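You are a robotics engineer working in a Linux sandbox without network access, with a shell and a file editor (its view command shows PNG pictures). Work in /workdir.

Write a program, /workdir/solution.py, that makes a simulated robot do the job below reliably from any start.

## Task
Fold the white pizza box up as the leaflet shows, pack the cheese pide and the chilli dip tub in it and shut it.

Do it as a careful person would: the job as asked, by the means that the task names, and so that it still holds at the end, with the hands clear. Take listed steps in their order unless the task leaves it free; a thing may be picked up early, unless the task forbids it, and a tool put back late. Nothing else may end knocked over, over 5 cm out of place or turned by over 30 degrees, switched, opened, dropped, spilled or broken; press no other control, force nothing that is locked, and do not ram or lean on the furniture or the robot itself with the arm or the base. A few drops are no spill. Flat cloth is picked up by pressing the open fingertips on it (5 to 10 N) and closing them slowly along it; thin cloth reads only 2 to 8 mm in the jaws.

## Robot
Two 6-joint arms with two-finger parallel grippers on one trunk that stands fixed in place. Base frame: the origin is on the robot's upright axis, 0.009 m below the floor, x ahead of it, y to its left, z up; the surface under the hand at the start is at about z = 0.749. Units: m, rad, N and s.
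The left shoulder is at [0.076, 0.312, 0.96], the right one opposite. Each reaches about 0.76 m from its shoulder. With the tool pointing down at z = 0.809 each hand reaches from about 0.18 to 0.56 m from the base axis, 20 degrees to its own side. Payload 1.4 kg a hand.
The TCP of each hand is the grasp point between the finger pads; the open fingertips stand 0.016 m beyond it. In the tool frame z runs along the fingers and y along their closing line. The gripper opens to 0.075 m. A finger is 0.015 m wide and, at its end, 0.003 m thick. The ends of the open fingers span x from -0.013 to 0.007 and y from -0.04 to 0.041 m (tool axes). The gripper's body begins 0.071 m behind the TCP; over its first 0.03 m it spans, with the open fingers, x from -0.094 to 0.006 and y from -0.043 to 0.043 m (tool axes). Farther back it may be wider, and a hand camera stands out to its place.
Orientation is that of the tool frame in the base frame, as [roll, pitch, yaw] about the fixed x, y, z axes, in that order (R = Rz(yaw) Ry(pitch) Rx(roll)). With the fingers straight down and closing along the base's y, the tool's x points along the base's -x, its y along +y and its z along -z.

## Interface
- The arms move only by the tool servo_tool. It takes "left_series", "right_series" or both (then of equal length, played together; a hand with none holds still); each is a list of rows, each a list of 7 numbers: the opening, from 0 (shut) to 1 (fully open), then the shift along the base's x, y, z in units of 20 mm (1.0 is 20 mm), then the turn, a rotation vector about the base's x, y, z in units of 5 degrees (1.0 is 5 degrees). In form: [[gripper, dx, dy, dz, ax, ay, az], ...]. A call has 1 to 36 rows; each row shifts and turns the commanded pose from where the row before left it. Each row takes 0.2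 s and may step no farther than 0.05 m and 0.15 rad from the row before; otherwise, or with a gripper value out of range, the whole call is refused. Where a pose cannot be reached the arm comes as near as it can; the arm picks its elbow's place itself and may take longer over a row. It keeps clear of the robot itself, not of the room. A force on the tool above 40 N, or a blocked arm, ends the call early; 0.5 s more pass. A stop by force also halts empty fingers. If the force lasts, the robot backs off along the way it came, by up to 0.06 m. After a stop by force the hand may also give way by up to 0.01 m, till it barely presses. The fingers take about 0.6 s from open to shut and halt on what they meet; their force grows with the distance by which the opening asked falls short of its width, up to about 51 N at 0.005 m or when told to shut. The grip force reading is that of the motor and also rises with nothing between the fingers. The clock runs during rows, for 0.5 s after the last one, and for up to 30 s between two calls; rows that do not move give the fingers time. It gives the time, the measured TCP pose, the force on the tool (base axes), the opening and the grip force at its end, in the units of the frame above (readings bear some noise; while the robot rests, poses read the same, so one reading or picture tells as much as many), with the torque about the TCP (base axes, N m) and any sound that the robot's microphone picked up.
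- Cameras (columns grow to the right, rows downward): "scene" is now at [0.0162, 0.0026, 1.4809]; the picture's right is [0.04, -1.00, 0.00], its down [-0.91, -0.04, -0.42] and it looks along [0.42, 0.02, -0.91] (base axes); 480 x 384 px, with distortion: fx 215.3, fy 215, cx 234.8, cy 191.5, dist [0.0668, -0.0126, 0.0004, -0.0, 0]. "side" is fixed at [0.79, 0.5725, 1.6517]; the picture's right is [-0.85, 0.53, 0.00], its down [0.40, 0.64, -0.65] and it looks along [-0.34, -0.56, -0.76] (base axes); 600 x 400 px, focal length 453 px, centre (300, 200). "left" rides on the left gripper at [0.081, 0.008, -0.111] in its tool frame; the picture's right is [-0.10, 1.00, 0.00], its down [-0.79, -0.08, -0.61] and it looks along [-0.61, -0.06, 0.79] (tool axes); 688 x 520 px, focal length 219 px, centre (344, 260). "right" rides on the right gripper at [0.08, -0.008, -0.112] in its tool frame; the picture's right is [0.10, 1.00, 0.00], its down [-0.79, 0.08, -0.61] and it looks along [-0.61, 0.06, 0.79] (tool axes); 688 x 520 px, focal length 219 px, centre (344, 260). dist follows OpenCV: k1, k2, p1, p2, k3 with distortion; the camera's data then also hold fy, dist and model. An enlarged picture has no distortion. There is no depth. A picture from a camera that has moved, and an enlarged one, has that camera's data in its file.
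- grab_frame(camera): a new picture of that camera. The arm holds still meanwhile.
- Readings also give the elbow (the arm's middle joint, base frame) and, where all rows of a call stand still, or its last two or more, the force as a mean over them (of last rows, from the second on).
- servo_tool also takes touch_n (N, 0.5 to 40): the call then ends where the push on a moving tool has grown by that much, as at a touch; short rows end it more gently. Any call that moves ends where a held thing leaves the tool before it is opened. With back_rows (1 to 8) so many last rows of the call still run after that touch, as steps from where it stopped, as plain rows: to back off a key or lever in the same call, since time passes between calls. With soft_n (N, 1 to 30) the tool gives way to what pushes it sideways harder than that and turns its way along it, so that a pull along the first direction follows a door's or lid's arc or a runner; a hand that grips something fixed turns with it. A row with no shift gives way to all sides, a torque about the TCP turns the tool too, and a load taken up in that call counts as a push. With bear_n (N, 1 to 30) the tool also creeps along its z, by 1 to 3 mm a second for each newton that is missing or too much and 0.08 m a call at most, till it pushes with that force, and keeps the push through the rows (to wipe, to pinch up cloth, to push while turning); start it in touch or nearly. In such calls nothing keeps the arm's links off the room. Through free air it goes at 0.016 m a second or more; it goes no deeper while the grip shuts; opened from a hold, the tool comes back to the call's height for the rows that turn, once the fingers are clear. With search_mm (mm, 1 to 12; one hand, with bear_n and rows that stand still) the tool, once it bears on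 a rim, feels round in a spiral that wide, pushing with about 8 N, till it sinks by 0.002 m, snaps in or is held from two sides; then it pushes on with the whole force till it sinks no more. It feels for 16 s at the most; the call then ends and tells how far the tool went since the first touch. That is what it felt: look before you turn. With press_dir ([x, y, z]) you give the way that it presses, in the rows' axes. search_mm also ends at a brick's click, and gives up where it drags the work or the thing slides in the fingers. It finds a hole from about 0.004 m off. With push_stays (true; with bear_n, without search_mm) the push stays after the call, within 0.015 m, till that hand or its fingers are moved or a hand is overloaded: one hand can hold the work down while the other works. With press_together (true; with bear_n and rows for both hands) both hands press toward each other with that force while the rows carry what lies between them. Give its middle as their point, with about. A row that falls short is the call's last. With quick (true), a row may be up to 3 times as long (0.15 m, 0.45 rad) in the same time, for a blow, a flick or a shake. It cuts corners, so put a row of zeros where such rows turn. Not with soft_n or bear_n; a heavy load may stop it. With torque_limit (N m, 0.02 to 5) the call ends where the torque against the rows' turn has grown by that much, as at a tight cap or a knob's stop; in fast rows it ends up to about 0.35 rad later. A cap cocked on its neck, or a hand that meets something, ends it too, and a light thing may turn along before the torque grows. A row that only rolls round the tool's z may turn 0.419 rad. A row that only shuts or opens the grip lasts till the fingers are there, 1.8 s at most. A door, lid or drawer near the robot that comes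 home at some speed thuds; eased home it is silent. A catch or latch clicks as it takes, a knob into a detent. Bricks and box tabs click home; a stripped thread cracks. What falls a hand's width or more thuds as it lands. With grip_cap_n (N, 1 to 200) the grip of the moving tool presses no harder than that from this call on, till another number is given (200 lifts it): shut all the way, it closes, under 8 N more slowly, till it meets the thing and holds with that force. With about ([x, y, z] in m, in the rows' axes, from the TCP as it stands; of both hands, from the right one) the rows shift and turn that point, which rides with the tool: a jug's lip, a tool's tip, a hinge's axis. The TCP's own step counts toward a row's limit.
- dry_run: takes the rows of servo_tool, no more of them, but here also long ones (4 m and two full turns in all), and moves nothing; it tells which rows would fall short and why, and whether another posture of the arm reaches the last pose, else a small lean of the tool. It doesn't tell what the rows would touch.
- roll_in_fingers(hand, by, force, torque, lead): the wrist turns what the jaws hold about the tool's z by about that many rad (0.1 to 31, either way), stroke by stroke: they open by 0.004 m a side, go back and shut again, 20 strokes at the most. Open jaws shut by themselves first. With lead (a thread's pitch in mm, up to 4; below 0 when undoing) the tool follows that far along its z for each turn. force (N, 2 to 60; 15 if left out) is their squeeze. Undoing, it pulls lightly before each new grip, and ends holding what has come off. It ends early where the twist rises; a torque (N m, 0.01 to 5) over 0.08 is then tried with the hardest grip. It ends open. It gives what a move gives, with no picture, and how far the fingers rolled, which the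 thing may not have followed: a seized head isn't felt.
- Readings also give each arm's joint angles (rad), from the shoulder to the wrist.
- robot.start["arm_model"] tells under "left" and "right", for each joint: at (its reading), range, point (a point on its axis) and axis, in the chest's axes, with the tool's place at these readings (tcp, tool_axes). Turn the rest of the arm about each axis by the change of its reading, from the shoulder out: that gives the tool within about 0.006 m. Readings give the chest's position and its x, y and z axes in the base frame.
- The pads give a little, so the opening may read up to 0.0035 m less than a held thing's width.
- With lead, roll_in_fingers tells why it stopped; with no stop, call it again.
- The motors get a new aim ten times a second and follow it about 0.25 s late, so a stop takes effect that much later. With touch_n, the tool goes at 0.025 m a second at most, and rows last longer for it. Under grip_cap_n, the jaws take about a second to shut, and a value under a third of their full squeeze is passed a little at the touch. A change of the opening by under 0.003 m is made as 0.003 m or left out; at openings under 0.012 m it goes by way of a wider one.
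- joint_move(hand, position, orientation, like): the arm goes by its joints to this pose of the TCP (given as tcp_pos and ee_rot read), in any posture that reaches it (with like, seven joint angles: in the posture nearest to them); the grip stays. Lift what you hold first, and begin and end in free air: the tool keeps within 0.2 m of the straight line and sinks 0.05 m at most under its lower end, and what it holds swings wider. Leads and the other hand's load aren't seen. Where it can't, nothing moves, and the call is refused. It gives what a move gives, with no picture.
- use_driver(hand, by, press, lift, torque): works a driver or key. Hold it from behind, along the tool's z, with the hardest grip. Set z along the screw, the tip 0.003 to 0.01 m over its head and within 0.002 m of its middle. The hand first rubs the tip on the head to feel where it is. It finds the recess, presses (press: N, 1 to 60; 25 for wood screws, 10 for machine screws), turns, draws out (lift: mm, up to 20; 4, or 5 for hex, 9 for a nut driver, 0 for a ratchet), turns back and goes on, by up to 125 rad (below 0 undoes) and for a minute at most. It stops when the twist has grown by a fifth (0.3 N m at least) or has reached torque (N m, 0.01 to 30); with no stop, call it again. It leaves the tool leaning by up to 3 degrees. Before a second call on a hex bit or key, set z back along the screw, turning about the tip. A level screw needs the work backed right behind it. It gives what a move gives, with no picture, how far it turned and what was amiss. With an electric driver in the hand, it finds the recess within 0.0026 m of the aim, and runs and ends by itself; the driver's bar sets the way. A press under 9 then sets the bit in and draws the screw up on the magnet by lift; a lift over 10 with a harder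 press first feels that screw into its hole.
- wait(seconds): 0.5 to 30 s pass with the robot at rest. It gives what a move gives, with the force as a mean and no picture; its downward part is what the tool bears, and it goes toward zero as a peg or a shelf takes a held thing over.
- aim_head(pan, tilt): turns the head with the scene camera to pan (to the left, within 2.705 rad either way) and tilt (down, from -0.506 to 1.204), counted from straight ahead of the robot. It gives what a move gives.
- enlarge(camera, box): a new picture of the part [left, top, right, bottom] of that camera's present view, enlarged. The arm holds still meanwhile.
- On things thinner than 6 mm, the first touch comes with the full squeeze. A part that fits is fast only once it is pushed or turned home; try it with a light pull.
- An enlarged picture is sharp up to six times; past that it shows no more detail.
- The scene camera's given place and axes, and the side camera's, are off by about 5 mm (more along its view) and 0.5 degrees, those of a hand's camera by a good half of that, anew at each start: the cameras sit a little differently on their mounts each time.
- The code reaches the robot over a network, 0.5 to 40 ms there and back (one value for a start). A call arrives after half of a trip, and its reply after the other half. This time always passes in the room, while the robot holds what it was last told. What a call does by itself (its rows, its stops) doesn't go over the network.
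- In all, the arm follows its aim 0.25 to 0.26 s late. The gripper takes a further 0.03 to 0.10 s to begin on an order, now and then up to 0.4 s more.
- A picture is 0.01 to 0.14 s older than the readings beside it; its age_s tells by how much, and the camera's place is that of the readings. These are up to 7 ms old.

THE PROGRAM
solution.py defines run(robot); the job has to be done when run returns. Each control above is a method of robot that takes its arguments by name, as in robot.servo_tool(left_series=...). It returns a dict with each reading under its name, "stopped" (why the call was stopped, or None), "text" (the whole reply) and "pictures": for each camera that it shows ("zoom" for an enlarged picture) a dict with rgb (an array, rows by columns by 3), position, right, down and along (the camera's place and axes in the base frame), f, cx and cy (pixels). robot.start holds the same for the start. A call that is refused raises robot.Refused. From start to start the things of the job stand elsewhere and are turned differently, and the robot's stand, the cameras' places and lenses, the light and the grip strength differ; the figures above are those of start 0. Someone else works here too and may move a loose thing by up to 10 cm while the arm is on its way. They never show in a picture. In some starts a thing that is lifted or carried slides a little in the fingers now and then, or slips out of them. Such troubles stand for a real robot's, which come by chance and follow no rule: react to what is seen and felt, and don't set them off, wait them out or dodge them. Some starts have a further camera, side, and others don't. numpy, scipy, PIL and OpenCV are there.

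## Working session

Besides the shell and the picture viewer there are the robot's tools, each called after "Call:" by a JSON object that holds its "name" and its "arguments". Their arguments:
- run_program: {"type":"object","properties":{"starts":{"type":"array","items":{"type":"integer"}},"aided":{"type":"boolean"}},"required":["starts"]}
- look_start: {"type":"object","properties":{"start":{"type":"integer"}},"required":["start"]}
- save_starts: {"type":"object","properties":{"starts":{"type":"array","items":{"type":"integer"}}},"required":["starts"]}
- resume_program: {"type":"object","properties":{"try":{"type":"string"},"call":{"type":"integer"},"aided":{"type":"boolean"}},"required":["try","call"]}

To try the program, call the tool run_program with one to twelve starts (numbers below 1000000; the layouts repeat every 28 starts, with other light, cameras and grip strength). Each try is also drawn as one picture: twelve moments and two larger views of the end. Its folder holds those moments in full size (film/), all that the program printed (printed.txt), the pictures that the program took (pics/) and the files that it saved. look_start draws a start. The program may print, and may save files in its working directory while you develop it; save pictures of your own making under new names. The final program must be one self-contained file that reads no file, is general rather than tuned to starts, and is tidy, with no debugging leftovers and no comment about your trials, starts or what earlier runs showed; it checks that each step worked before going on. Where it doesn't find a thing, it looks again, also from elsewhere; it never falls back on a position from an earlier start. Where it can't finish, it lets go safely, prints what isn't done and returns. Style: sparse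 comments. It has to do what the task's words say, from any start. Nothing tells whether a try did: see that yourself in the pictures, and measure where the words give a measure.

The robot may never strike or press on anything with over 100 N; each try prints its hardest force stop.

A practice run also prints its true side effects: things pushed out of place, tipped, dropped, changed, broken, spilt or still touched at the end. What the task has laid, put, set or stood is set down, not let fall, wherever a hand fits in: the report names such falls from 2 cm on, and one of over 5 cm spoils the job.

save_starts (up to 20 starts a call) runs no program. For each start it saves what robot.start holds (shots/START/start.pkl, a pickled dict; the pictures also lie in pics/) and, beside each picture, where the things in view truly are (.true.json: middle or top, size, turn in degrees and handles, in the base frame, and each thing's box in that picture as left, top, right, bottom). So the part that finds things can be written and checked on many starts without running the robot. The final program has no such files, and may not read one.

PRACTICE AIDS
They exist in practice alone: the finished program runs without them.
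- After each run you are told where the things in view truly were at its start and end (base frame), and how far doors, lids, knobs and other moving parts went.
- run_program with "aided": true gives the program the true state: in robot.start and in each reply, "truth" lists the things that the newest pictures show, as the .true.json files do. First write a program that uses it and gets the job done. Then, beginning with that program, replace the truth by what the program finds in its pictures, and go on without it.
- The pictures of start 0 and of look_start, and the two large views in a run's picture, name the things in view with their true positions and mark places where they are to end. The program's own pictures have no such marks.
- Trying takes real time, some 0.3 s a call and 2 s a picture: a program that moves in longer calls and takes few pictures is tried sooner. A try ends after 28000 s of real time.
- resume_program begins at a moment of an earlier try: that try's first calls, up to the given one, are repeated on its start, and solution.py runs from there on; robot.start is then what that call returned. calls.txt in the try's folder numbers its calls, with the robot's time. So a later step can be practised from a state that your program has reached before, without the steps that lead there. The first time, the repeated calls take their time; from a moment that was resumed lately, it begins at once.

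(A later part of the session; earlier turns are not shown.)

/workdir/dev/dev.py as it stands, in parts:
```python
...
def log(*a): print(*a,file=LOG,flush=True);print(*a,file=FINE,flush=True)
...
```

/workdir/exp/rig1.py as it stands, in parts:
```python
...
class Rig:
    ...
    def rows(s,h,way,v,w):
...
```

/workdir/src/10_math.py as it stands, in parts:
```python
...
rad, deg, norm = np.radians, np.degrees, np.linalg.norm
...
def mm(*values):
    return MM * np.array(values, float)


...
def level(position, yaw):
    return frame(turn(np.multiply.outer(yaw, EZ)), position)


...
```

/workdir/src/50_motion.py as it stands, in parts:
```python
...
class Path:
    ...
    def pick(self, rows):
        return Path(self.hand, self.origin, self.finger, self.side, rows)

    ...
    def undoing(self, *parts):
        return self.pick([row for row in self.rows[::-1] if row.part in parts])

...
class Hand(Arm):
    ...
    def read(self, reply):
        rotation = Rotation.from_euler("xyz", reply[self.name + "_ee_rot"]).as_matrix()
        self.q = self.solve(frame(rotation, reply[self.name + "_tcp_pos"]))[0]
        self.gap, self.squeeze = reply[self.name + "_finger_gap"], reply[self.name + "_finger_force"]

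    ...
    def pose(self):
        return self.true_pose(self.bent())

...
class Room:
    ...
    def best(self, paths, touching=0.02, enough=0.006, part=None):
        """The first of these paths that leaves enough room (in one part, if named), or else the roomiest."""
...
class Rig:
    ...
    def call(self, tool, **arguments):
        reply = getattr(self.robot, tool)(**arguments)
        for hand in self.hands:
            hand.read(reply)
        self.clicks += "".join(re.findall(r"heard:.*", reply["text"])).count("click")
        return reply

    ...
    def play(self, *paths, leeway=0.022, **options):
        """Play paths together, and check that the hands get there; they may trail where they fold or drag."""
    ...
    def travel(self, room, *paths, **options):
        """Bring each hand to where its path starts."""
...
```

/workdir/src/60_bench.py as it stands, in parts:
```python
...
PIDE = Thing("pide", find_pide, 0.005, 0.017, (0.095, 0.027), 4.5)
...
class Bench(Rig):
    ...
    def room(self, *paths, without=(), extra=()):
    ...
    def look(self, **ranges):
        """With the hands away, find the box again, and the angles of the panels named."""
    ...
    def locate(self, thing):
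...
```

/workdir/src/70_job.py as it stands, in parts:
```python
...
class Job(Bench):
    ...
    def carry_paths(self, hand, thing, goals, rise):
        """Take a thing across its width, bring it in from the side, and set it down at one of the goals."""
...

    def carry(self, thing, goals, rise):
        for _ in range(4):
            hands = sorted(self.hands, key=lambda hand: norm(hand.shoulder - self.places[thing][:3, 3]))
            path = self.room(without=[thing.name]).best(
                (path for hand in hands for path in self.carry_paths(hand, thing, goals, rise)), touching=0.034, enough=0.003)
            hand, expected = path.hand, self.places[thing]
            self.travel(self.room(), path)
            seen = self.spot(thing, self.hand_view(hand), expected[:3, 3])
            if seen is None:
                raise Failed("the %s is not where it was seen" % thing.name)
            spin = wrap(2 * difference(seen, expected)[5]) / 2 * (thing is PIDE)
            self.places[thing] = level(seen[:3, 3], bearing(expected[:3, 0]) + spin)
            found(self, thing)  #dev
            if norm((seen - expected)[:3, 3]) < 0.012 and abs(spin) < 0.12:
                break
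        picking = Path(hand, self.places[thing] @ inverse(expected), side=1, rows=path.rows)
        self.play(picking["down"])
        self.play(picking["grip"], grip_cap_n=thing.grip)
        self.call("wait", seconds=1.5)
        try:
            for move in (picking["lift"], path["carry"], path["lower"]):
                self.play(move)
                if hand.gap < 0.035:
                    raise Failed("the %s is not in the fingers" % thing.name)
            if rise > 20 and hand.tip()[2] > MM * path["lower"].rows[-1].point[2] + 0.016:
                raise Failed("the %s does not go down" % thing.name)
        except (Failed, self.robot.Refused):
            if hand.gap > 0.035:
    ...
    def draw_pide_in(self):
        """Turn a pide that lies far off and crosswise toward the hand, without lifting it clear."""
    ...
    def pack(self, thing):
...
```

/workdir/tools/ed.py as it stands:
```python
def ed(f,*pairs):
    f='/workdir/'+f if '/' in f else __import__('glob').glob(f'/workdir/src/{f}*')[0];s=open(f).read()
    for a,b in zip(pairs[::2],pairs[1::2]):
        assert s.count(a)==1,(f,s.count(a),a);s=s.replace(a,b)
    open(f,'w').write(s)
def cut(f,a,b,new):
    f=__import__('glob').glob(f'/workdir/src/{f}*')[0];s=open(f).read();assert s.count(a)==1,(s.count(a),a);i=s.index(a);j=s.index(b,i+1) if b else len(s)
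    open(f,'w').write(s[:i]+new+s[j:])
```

Call:
{"name": "resume_program", "arguments": {"try": "090_start328", "call": 386, "aided": true}}

```text
start 328: the program ran to its end; ended at 1227 s after 183 calls; force stops 0; side effects: none; picture: runs/091_start328/film.png
truly, at the start (base frame, m): white pizza box middle [0.525, 0.017, 0.738], turned 71.0 degrees; cheese pide middle [0.669, 0.385, 0.754], turned 71.0 degrees; white pizza box inside top [0.523, 0.017, 0.74], turned 71.0 degrees; chilli dip tub middle [0.523, -0.296, 0.753], turned 176.0 degrees; white pizza box right lid wing middle [0.394, 0.205, 0.738], turned to 0.0 degrees (shut 90.0, open 0.0)
truly, at the end (base frame, m): white pizza box middle [0.377, -0.01, 0.738], turned -90.0 degrees; cheese pide middle [0.656, 0.384, 0.754], turned 26.0 degrees; white pizza box inside top [0.378, -0.01, 0.74], turned -90.0 degrees; chilli dip tub middle [0.523, -0.296, 0.753], turned 176.0 degrees; pide board middle [0.701, 0.363, 0.74], turned -13.0 degrees; white pizza box left lid wing middle [0.522, 0.106, 0.826], turned to 89.1 degrees (shut 90.0, open 0.0); white pizza box left back ear middle [0.447, 0.086, 0.761], turned to 86.8 degrees (shut 90.0, open 0.0); white pizza box left side middle [0.377, 0.112, 0.761], turned to 89.3 degrees (shut 90.0, open 0.0); white pizza box lid middle [0.531, -0.011, 0.812], turned to 12.4 degrees (shut 90.0, open 0.0); white pizza box lid flap middle [0.567, -0.011, 0.876], turned to 76.5 degrees (shut 90.0, open 0.0); white pizza box back wall middle [0.467, -0.01, 0.751], turned to 34.3 degrees (shut 90.0, open 0.0); white pizza box left front ear middle [0.309, 0.084, 0.761], turned to 89.6 degrees (shut 90.0, open 0.0)
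truly, parts that move: white pizza box right lid wing turns from 90 (shut) to 0 (open) degrees: 0 at the start, 0 to 147.3 on the way, 87.8 at the end; white pizza box lid turns from 90 (shut) to 0 (open) degrees: 0 at the start, -1.3 to 23.4 on the way, 12.4 at the end; white pizza box back wall turns from 90 (shut) to 0 (open) degrees: -0 at the start, -0.8 to 88.6 on the way, 34.3 at the end; white pizza box right back ear turns from 90 (shut) to 0 (open) degrees: 0 at the start, -27.9 to 153.9 on the way, 90.5 at the end; white pizza box lid flap turns from 90 (shut) to 0 (open) degrees: 0 at the start, -16.5 to 128.8 on the way, 76.5 at the end; white pizza box right side turns from 90 (shut) to 0 (open) degrees: 0 at the start, 0 to 146.6 on the way, 90.1 at the end; white pizza box left lid wing turns from 90 (shut) to 0 (open) degrees: 0 at the start, 0 to 149.3 on the way, 89.1 at the end; white pizza box left back ear turns from 90 (shut) to 0 (open) degrees: 0 at the start, -27.9 to 148.1 on the way, 86.8 at the end
0 0 # 44 | along 6 z 2 h 754 tilt 0 g48.5 s5.4 | along 6 z 4 h 821 tilt 1 g48.5 s5.0
0 0 # 44 | along 6 z 2 h 754 tilt 0 g49.2 s4.0 | along 8 z 5 h 821 tilt 1 g49.2 s4.3
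5 0 # 44 | along -1 z 1 h 754 tilt 0 g48.5 s5.4 | along -0 z 5 h 821 tilt 1 g48.5 s5.4
10 0 # 44 | along -6 z 1 h 754 tilt 0 g48.3 s5.1 | along -6 z 5 h 822 tilt 1 g48.3 s5.1
15 0 # 44 | along -11 z -1 h 754 tilt 0 g48.3 s5.4 | along -12 z 4 h 821 tilt 1 g48.3 s5.5
20 0 # 44 | along -15 z -2 h 754 tilt 0 g49.2 s3.9 | along -15 z 6 h 821 tilt 1 g49.2 s3.7
-5 0 # 44 | along 11 z 2 h 754 tilt 0 g49.2 s3.7 | along 11 z 5 h 822 tilt 1 g49.2 s3.5
0 3 # 44 | along 5 z 2 h 754 tilt 0 g48.5 s4.8 | along 6 z 4 h 824 tilt 1 g48.5 s5.2
8 3 # 44 | along -3 z -1 h 754 tilt 0 g48.3 s5.2 | along -2 z 4 h 824 tilt 1 g48.3 s5.0
0 -3 # 44 | along 5 z 2 h 754 tilt 0 g48.3 s5.1 | along 5 z 4 h 819 tilt 1 g48.3 s5.0
8 6 # 44 | along -3 z 1 h 754 tilt 0 g48.3 s5.0 | along -3 z 4 h 828 tilt 0 g48.3 s6.2
-10 0 # 44 | along 15 z 4 h 754 tilt 0 g49.0 s3.2 | along 16 z 4 h 821 tilt 1 g49.0 s3.8
```

```bash
cd /workdir && tools/build <<'E'
FROM='090_start328/cp386'
def script(job,resumed):
    job.look();job.locate(PIDE);job.draw_pide_in()
    hand=job.left
    goals=[job.box.pose@level(mm(-8,y,3),rad(yaw)) for y in (-12,-4) for yaw in (173,-7)]
    path=job.room(without=['pide']).best(job.carry_paths(hand,PIDE,goals,80),touching=0.034,enough=0.003)
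    job.travel(job.room(),path);job.play(path['down'])
    S=lambda:f"{hand.gap*1000:.1f}/{hand.squeeze}"
    for k in range(16):
        job.play(path['grip'],grip_cap_n=4.5);o=[S()]
        job.call('wait',seconds=1.5);o.append(S())
        for cap in (4.5,5.0,5.5):
            job.play(path.pick(path['grip'].rows[-1:]*3),grip_cap_n=cap);job.call('wait',seconds=.5);o.append(S())
        print(*o)
        job.play(path.pick(path['down'].rows[-1:]*5))
E
```

```text
(no output)
```

Call:
{"name": "resume_program", "arguments": {"try": "090_start328", "call": 386}}

```text
start 328: the program ran to its end; ended at 1123 s after 162 calls; force stops 0; side effects: st pide board is still touched; picture: runs/092_start328/film.png
truly, at the start (base frame, m): white pizza box middle [0.525, 0.017, 0.738], turned 71.0 degrees; cheese pide middle [0.669, 0.385, 0.754], turned 71.0 degrees; white pizza box inside top [0.523, 0.017, 0.74], turned 71.0 degrees; chilli dip tub middle [0.523, -0.296, 0.753], turned 176.0 degrees; white pizza box right lid wing middle [0.394, 0.205, 0.738], turned to 0.0 degrees (shut 90.0, open 0.0)
truly, at the end (base frame, m): white pizza box middle [0.377, -0.01, 0.738], turned -90.0 degrees; cheese pide middle [0.665, 0.384, 0.754], turned 28.0 degrees; white pizza box inside top [0.378, -0.01, 0.74], turned -90.0 degrees; chilli dip tub middle [0.523, -0.296, 0.753], turned 176.0 degrees; pide board middle [0.686, 0.37, 0.74], turned -15.0 degrees; white pizza box left lid wing middle [0.522, 0.106, 0.826], turned to 89.1 degrees (shut 90.0, open 0.0); white pizza box left back ear middle [0.447, 0.086, 0.761], turned to 86.8 degrees (shut 90.0, open 0.0); white pizza box left side middle [0.377, 0.112, 0.761], turned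 to 89.3 degrees (shut 90.0, open 0.0); white pizza box lid middle [0.531, -0.011, 0.812], turned to 12.4 degrees (shut 90.0, open 0.0); white pizza box lid flap middle [0.567, -0.011, 0.876], turned to 76.5 degrees (shut 90.0, open 0.0); white pizza box back wall middle [0.467, -0.01, 0.751], turned to 34.3 degrees (shut 90.0, open 0.0)
truly, parts that move: white pizza box right lid wing turns from 90 (shut) to 0 (open) degrees: 0 at the start, 0 to 0 on the way, 0 at the end; white pizza box left lid wing turns from 90 (shut) to 0 (open) degrees: 89.1 at the start, 89.1 to 89.1 on the way, 89.1 at the end; white pizza box left back ear turns from 90 (shut) to 0 (open) degrees: 86.8 at the start, 86.8 to 86.8 on the way, 86.8 at the end; white pizza box left side turns from 90 (shut) to 0 (open) degrees: 89.3 at the start, 89.3 to 89.3 on the way, 89.3 at the end; white pizza box lid flap turns from 90 (shut) to 0 (open) degrees: 76.5 at the start, 76.5 to 76.5 on the way, 76.5 at the end; white pizza box lid turns from 90 (shut) to 0 (open) degrees: 12.4 at the start, 12.4 to 12.4 on the way, 12.4 at the end; white pizza box back wall turns from 90 (shut) to 0 (open) degrees: 34.3 at the start, 34.3 to 34.3 on the way, 34.3 at the end
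50.2/2.9 50.2/2.7 50.2/2.8 46.7/8.8 46.7/8.4
48.3/5.4 48.3/5.1 48.3/5.3 48.3/5.2 48.3/5.3
48.3/5.5 48.3/5.2 48.3/5.3 48.3/5.4 48.3/5.5
48.5/4.9 48.5/4.2 48.5/5.1 48.5/5.3 48.5/4.6
48.3/5.3 48.3/5.3 48.3/5.1 48.3/5.2 48.3/5.0
48.5/5.2 48.5/5.3 48.5/5.5 48.5/5.2 48.5/5.1
48.3/5.7 48.3/5.7 48.3/5.8 48.3/5.1 48.3/5.4
48.3/5.3 48.3/4.6 48.3/5.6 48.3/5.3 48.3/5.2
48.3/5.0 48.3/5.9 48.3/5.0 48.3/5.0 48.5/5.5
47.9/5.9 47.9/6.1 47.9/5.6 47.9/6.8 47.9/6.3
46.5/8.5 46.5/8.8 46.5/9.1 46.5/9.0 46.5/9.0
48.3/5.2 48.3/5.5 48.3/5.9 48.3/5.5 48.3/5.1
48.5/5.2 48.5/5.1 48.5/4.7 48.5/4.9 48.5/5.2
48.5/4.8 48.5/5.0 48.5/4.8 48.5/5.0 48.5/5.1
48.5/5.8 48.3/5.2 48.3/5.1 48.3/5.4 48.3/4.7
48.3/5.2 48.3/5.3 48.3/5.4 48.3/5.3 48.3/5.4
```

```bash
cd /workdir && python3 - <<'E'
exec(open('tools/ed.py').read())
ed('70','''        self.play(picking["down"])
        self.play(picking["grip"], grip_cap_n=thing.grip)
        self.call("wait", seconds=1.5)
''','''        self.take(picking, thing.grip)
''','''    def carry(self, thing, goals, rise):
''','''    def take(self, path, force):
        """Grip gently; fingers that halt before they squeeze open and shut again."""
        for attempt in range(3):
            self.play(path.pick(path["down"].rows[-1:] * 5) if attempt else path["down"])
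            self.play(path["grip"], grip_cap_n=force)
            self.call("wait", seconds=1.5)
            log("   take", round(path.hand.gap * 1000, 1), path.hand.squeeze)  #dev
            if path.hand.squeeze > 0.78 * force or path.hand.gap < 0.035:
                break

    def carry(self, thing, goals, rise):
''')
E
tools/build <<'E'
FROM='090_start328/cp386'
def script(job,resumed):
    job.pack(PIDE)
    hand=job.left
    path=job.room(without=['pide']).best(job.carry_paths(hand,PIDE,[job.places[PIDE]],80),touching=0.034,enough=0.003)
    job.travel(job.room(),path);job.play(path['down'])
    job.play(path['grip'],grip_cap_n=13);job.call('wait',seconds=8);print(hand.gap,hand.squeeze)
    job.play(path.pick(path['down'].rows[-1:]*5));job.play(path.undoing('down','start'))
E
```

```text
(no output)
```

Call:
{"name": "resume_program", "arguments": {"try": "090_start328", "call": 386}}

```text
start 328: the program ran to its end; ended at 964 s after 36 calls; force stops 0; side effects: none; picture: runs/093_start328/film.png
truly, at the start (base frame, m): white pizza box middle [0.525, 0.017, 0.738], turned 71.0 degrees; cheese pide middle [0.669, 0.385, 0.754], turned 71.0 degrees; white pizza box inside top [0.523, 0.017, 0.74], turned 71.0 degrees; chilli dip tub middle [0.523, -0.296, 0.753], turned 176.0 degrees; white pizza box right lid wing middle [0.394, 0.205, 0.738], turned to 0.0 degrees (shut 90.0, open 0.0)
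truly, at the end (base frame, m): white pizza box middle [0.376, -0.01, 0.738], turned -90.0 degrees; cheese pide middle [0.372, -0.009, 0.751], turned -97.0 degrees; white pizza box inside top [0.378, -0.01, 0.74], turned -90.0 degrees; chilli dip tub middle [0.523, -0.296, 0.753], turned 176.0 degrees; white pizza box wall top middle [0.307, -0.01, 0.784], turned to 86.7 degrees (shut 90.0, open 0.0); white pizza box inner wall middle [0.311, -0.01, 0.762], turned to 92.4 degrees (shut 90.0, open 0.0); white pizza box front wall middle [0.304, -0.01, 0.761], turned to 89.4 degrees (shut 90.0, open 0.0); white pizza box back wall middle [0.466, -0.011, 0.751], turned to 34.3 degrees (shut 90.0, open 0.0); white pizza box right back ear middle [0.443, -0.107, 0.761], turned to 90.5 degrees (shut 90.0, open 0.0); white pizza box left side middle [0.377, 0.112, 0.761], turned to 89.3 degrees (shut 90.0, open 0.0); white pizza box right side middle [0.375, -0.132, 0.761], turned to 90.1 degrees (shut 90.0, open 0.0); white pizza box left back ear middle [0.446, 0.086, 0.761], turned to 86.8 degrees (shut 90.0, open 0.0); white pizza box lid middle [0.531, -0.011, 0.812], turned to 12.4 degrees (shut 90.0, open 0.0); white pizza box left lid wing middle [0.521, 0.106, 0.826], turned to 89.1 degrees (shut 90.0, open 0.0); white pizza box right lid wing middle [0.519, -0.129, 0.826], turned to 87.8 degrees (shut 90.0, open 0.0); white pizza box lid flap middle [0.566, -0.012, 0.876], turned to 76.5 degrees (shut 90.0, open 0.0)
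truly, parts that move: white pizza box right lid wing turns from 90 (shut) to 0 (open) degrees: 0 at the start, 0 to 87.8 on the way, 87.8 at the end; white pizza box left lid wing turns from 90 (shut) to 0 (open) degrees: 89.1 at the start, 89.1 to 89.1 on the way, 89.1 at the end; white pizza box left back ear turns from 90 (shut) to 0 (open) degrees: 86.8 at the start, 86.8 to 86.8 on the way, 86.8 at the end; white pizza box left side turns from 90 (shut) to 0 (open) degrees: 89.3 at the start, 89.3 to 89.3 on the way, 89.3 at the end; white pizza box lid flap turns from 90 (shut) to 0 (open) degrees: 76.5 at the start, 76.5 to 76.5 on the way, 76.5 at the end; white pizza box lid turns from 90 (shut) to 0 (open) degrees: 12.4 at the start, 12.4 to 12.4 on the way, 12.4 at the end; white pizza box back wall turns from 90 (shut) to 0 (open) degrees: 34.3 at the start, 34.3 to 34.3 on the way, 34.3 at the end; white pizza box wall top turns from 90 (shut) to 0 (open) degrees: 86.7 at the start, 86.7 to 86.7 on the way, 86.7 at the end
0.0462 9.1
```

```bash
cd /workdir && grep -E "take|carry|ERROR|!!" runs/093_start328/log.txt | cut -c1-120
```

```text
   take 50.5 5.1
     l.carry (638 388 755) e(-4 -1 -6) F(-1 0 2) g50 
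   take 49.6 3.6
     l.carry (367 11 821) e(-3 5 -6) F(0 0 2) g48 
```

```bash
cd /workdir && sed -i 's/grip_cap_n=13);job.call/grip_cap_n=30);job.call/' solution.py && grep -c "grip_cap_n=30);job.call" solution.py
```

```text
1
```

Call:
{"name": "resume_program", "arguments": {"try": "090_start328", "call": 386}}

```text
start 328: the program ran to its end; ended at 963 s after 36 calls; force stops 0; side effects: st pide broken; picture: runs/094_start328/film.png
truly, at the start (base frame, m): white pizza box middle [0.525, 0.017, 0.738], turned 71.0 degrees; cheese pide middle [0.669, 0.385, 0.754], turned 71.0 degrees; white pizza box inside top [0.523, 0.017, 0.74], turned 71.0 degrees; chilli dip tub middle [0.523, -0.296, 0.753], turned 176.0 degrees; white pizza box right lid wing middle [0.394, 0.205, 0.738], turned to 0.0 degrees (shut 90.0, open 0.0)
truly, at the end (base frame, m): white pizza box middle [0.375, -0.01, 0.738], turned -90.0 degrees; cheese pide middle [0.371, -0.011, 0.751], turned -97.0 degrees; white pizza box inside top [0.377, -0.01, 0.74], turned -90.0 degrees; chilli dip tub middle [0.523, -0.296, 0.753], turned 176.0 degrees; white pizza box wall top middle [0.307, -0.009, 0.784], turned to 86.7 degrees (shut 90.0, open 0.0); white pizza box inner wall middle [0.311, -0.009, 0.762], turned to 92.4 degrees (shut 90.0, open 0.0); white pizza box front wall middle [0.304, -0.009, 0.761], turned to 89.4 degrees (shut 90.0, open 0.0); white pizza box back wall middle [0.466, -0.011, 0.751], turned to 34.2 degrees (shut 90.0, open 0.0); white pizza box right side middle [0.374, -0.131, 0.761], turned to 90.1 degrees (shut 90.0, open 0.0); white pizza box right back ear middle [0.443, -0.106, 0.761], turned to 90.5 degrees (shut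 90.0, open 0.0); white pizza box left side middle [0.376, 0.112, 0.761], turned to 89.3 degrees (shut 90.0, open 0.0); white pizza box left back ear middle [0.446, 0.086, 0.761], turned to 86.8 degrees (shut 90.0, open 0.0); white pizza box lid middle [0.53, -0.011, 0.812], turned to 12.3 degrees (shut 90.0, open 0.0); white pizza box right lid wing middle [0.519, -0.129, 0.826], turned to 87.8 degrees (shut 90.0, open 0.0); white pizza box left lid wing middle [0.521, 0.106, 0.826], turned to 89.1 degrees (shut 90.0, open 0.0); white pizza box lid flap middle [0.566, -0.011, 0.876], turned to 76.5 degrees (shut 90.0, open 0.0)
truly, parts that move: white pizza box right lid wing turns from 90 (shut) to 0 (open) degrees: 0 at the start, 0 to 87.8 on the way, 87.8 at the end; white pizza box left lid wing turns from 90 (shut) to 0 (open) degrees: 89.1 at the start, 89.1 to 89.1 on the way, 89.1 at the end; white pizza box left back ear turns from 90 (shut) to 0 (open) degrees: 86.8 at the start, 86.8 to 86.8 on the way, 86.8 at the end; white pizza box left side turns from 90 (shut) to 0 (open) degrees: 89.3 at the start, 89.3 to 89.3 on the way, 89.3 at the end; white pizza box lid flap turns from 90 (shut) to 0 (open) degrees: 76.5 at the start, 76.5 to 76.5 on the way, 76.5 at the end; white pizza box lid turns from 90 (shut) to 0 (open) degrees: 12.4 at the start, 12.3 to 12.4 on the way, 12.3 at the end; white pizza box back wall turns from 90 (shut) to 0 (open) degrees: 34.3 at the start, 34.2 to 34.3 on the way, 34.2 at the end; white pizza box wall top turns from 90 (shut) to 0 (open) degrees: 86.7 at the start, 86.7 to 86.7 on the way, 86.7 at the end
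0.0317 25.4
```

```bash
cd /workdir && python3 - <<'E'
exec(open('tools/ed.py').read())
ed('70','path.hand.squeeze > 0.78 * force or','path.hand.squeeze > 3.8 or')
E
tools/final && awk 'length>130' solution.py | wc -l; grep -nE '#|log\(|truth|open\(' solution.py; diff old/final_089.py solution.py; cp solution.py old/final_095.py; cp -r src old/src_095
```

```text
0
94:    # Errors: joint zeros, joint sag per N m, shoulder mount, camera mount.
381:        self.paleness = np.log(b) - 2 * self.greenness
382:        brown = cv2.morphologyEx(cv2.GaussianBlur(np.log(r / b), (0, 0), 0.8), cv2.MORPH_TOPHAT, np.ones((7, 7)))
1245a1246,1254
>     def take(self, path, force):
>         """Grip gently; fingers that halt before they squeeze open and shut again."""
>         for attempt in range(3):
>             self.play(path.pick(path["down"].rows[-1:] * 5) if attempt else path["down"])
>             self.play(path["grip"], grip_cap_n=force)
>             self.call("wait", seconds=1.5)
>             if path.hand.squeeze > 3.8 or path.hand.gap < 0.035:
>                 break
> 
1261,1263c1270
<         self.play(picking["down"])
<         self.play(picking["grip"], grip_cap_n=thing.grip)
<         self.call("wait", seconds=1.5)
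---
>         self.take(picking, thing.grip)
1430,1432c1437,1442
<         room = self.room(without=[sided(hand.side, end + " ear")])
<         work = room.best(self.ear_paths(hand, end, angle), touching=0.04, enough=0.003)
<         hold = self.holding(self.other(hand), [(x, y) for x in (30, 55, 80) for y in (0, -20, 20)], 16, self.room(work))
---
>         room, paths, hold = self.room(without=[sided(hand.side, end + " ear")]), self.ear_paths(hand, end, angle), None
>         while hold is None:
>             work = room.best(paths, touching=0.04, enough=0.003)
>             paths.remove(work)
>             with suppress(Failed):
>                 hold = self.holding(self.other(hand), product((30, 55, 80), (0, -20, 20)), 16, self.room(work))
```

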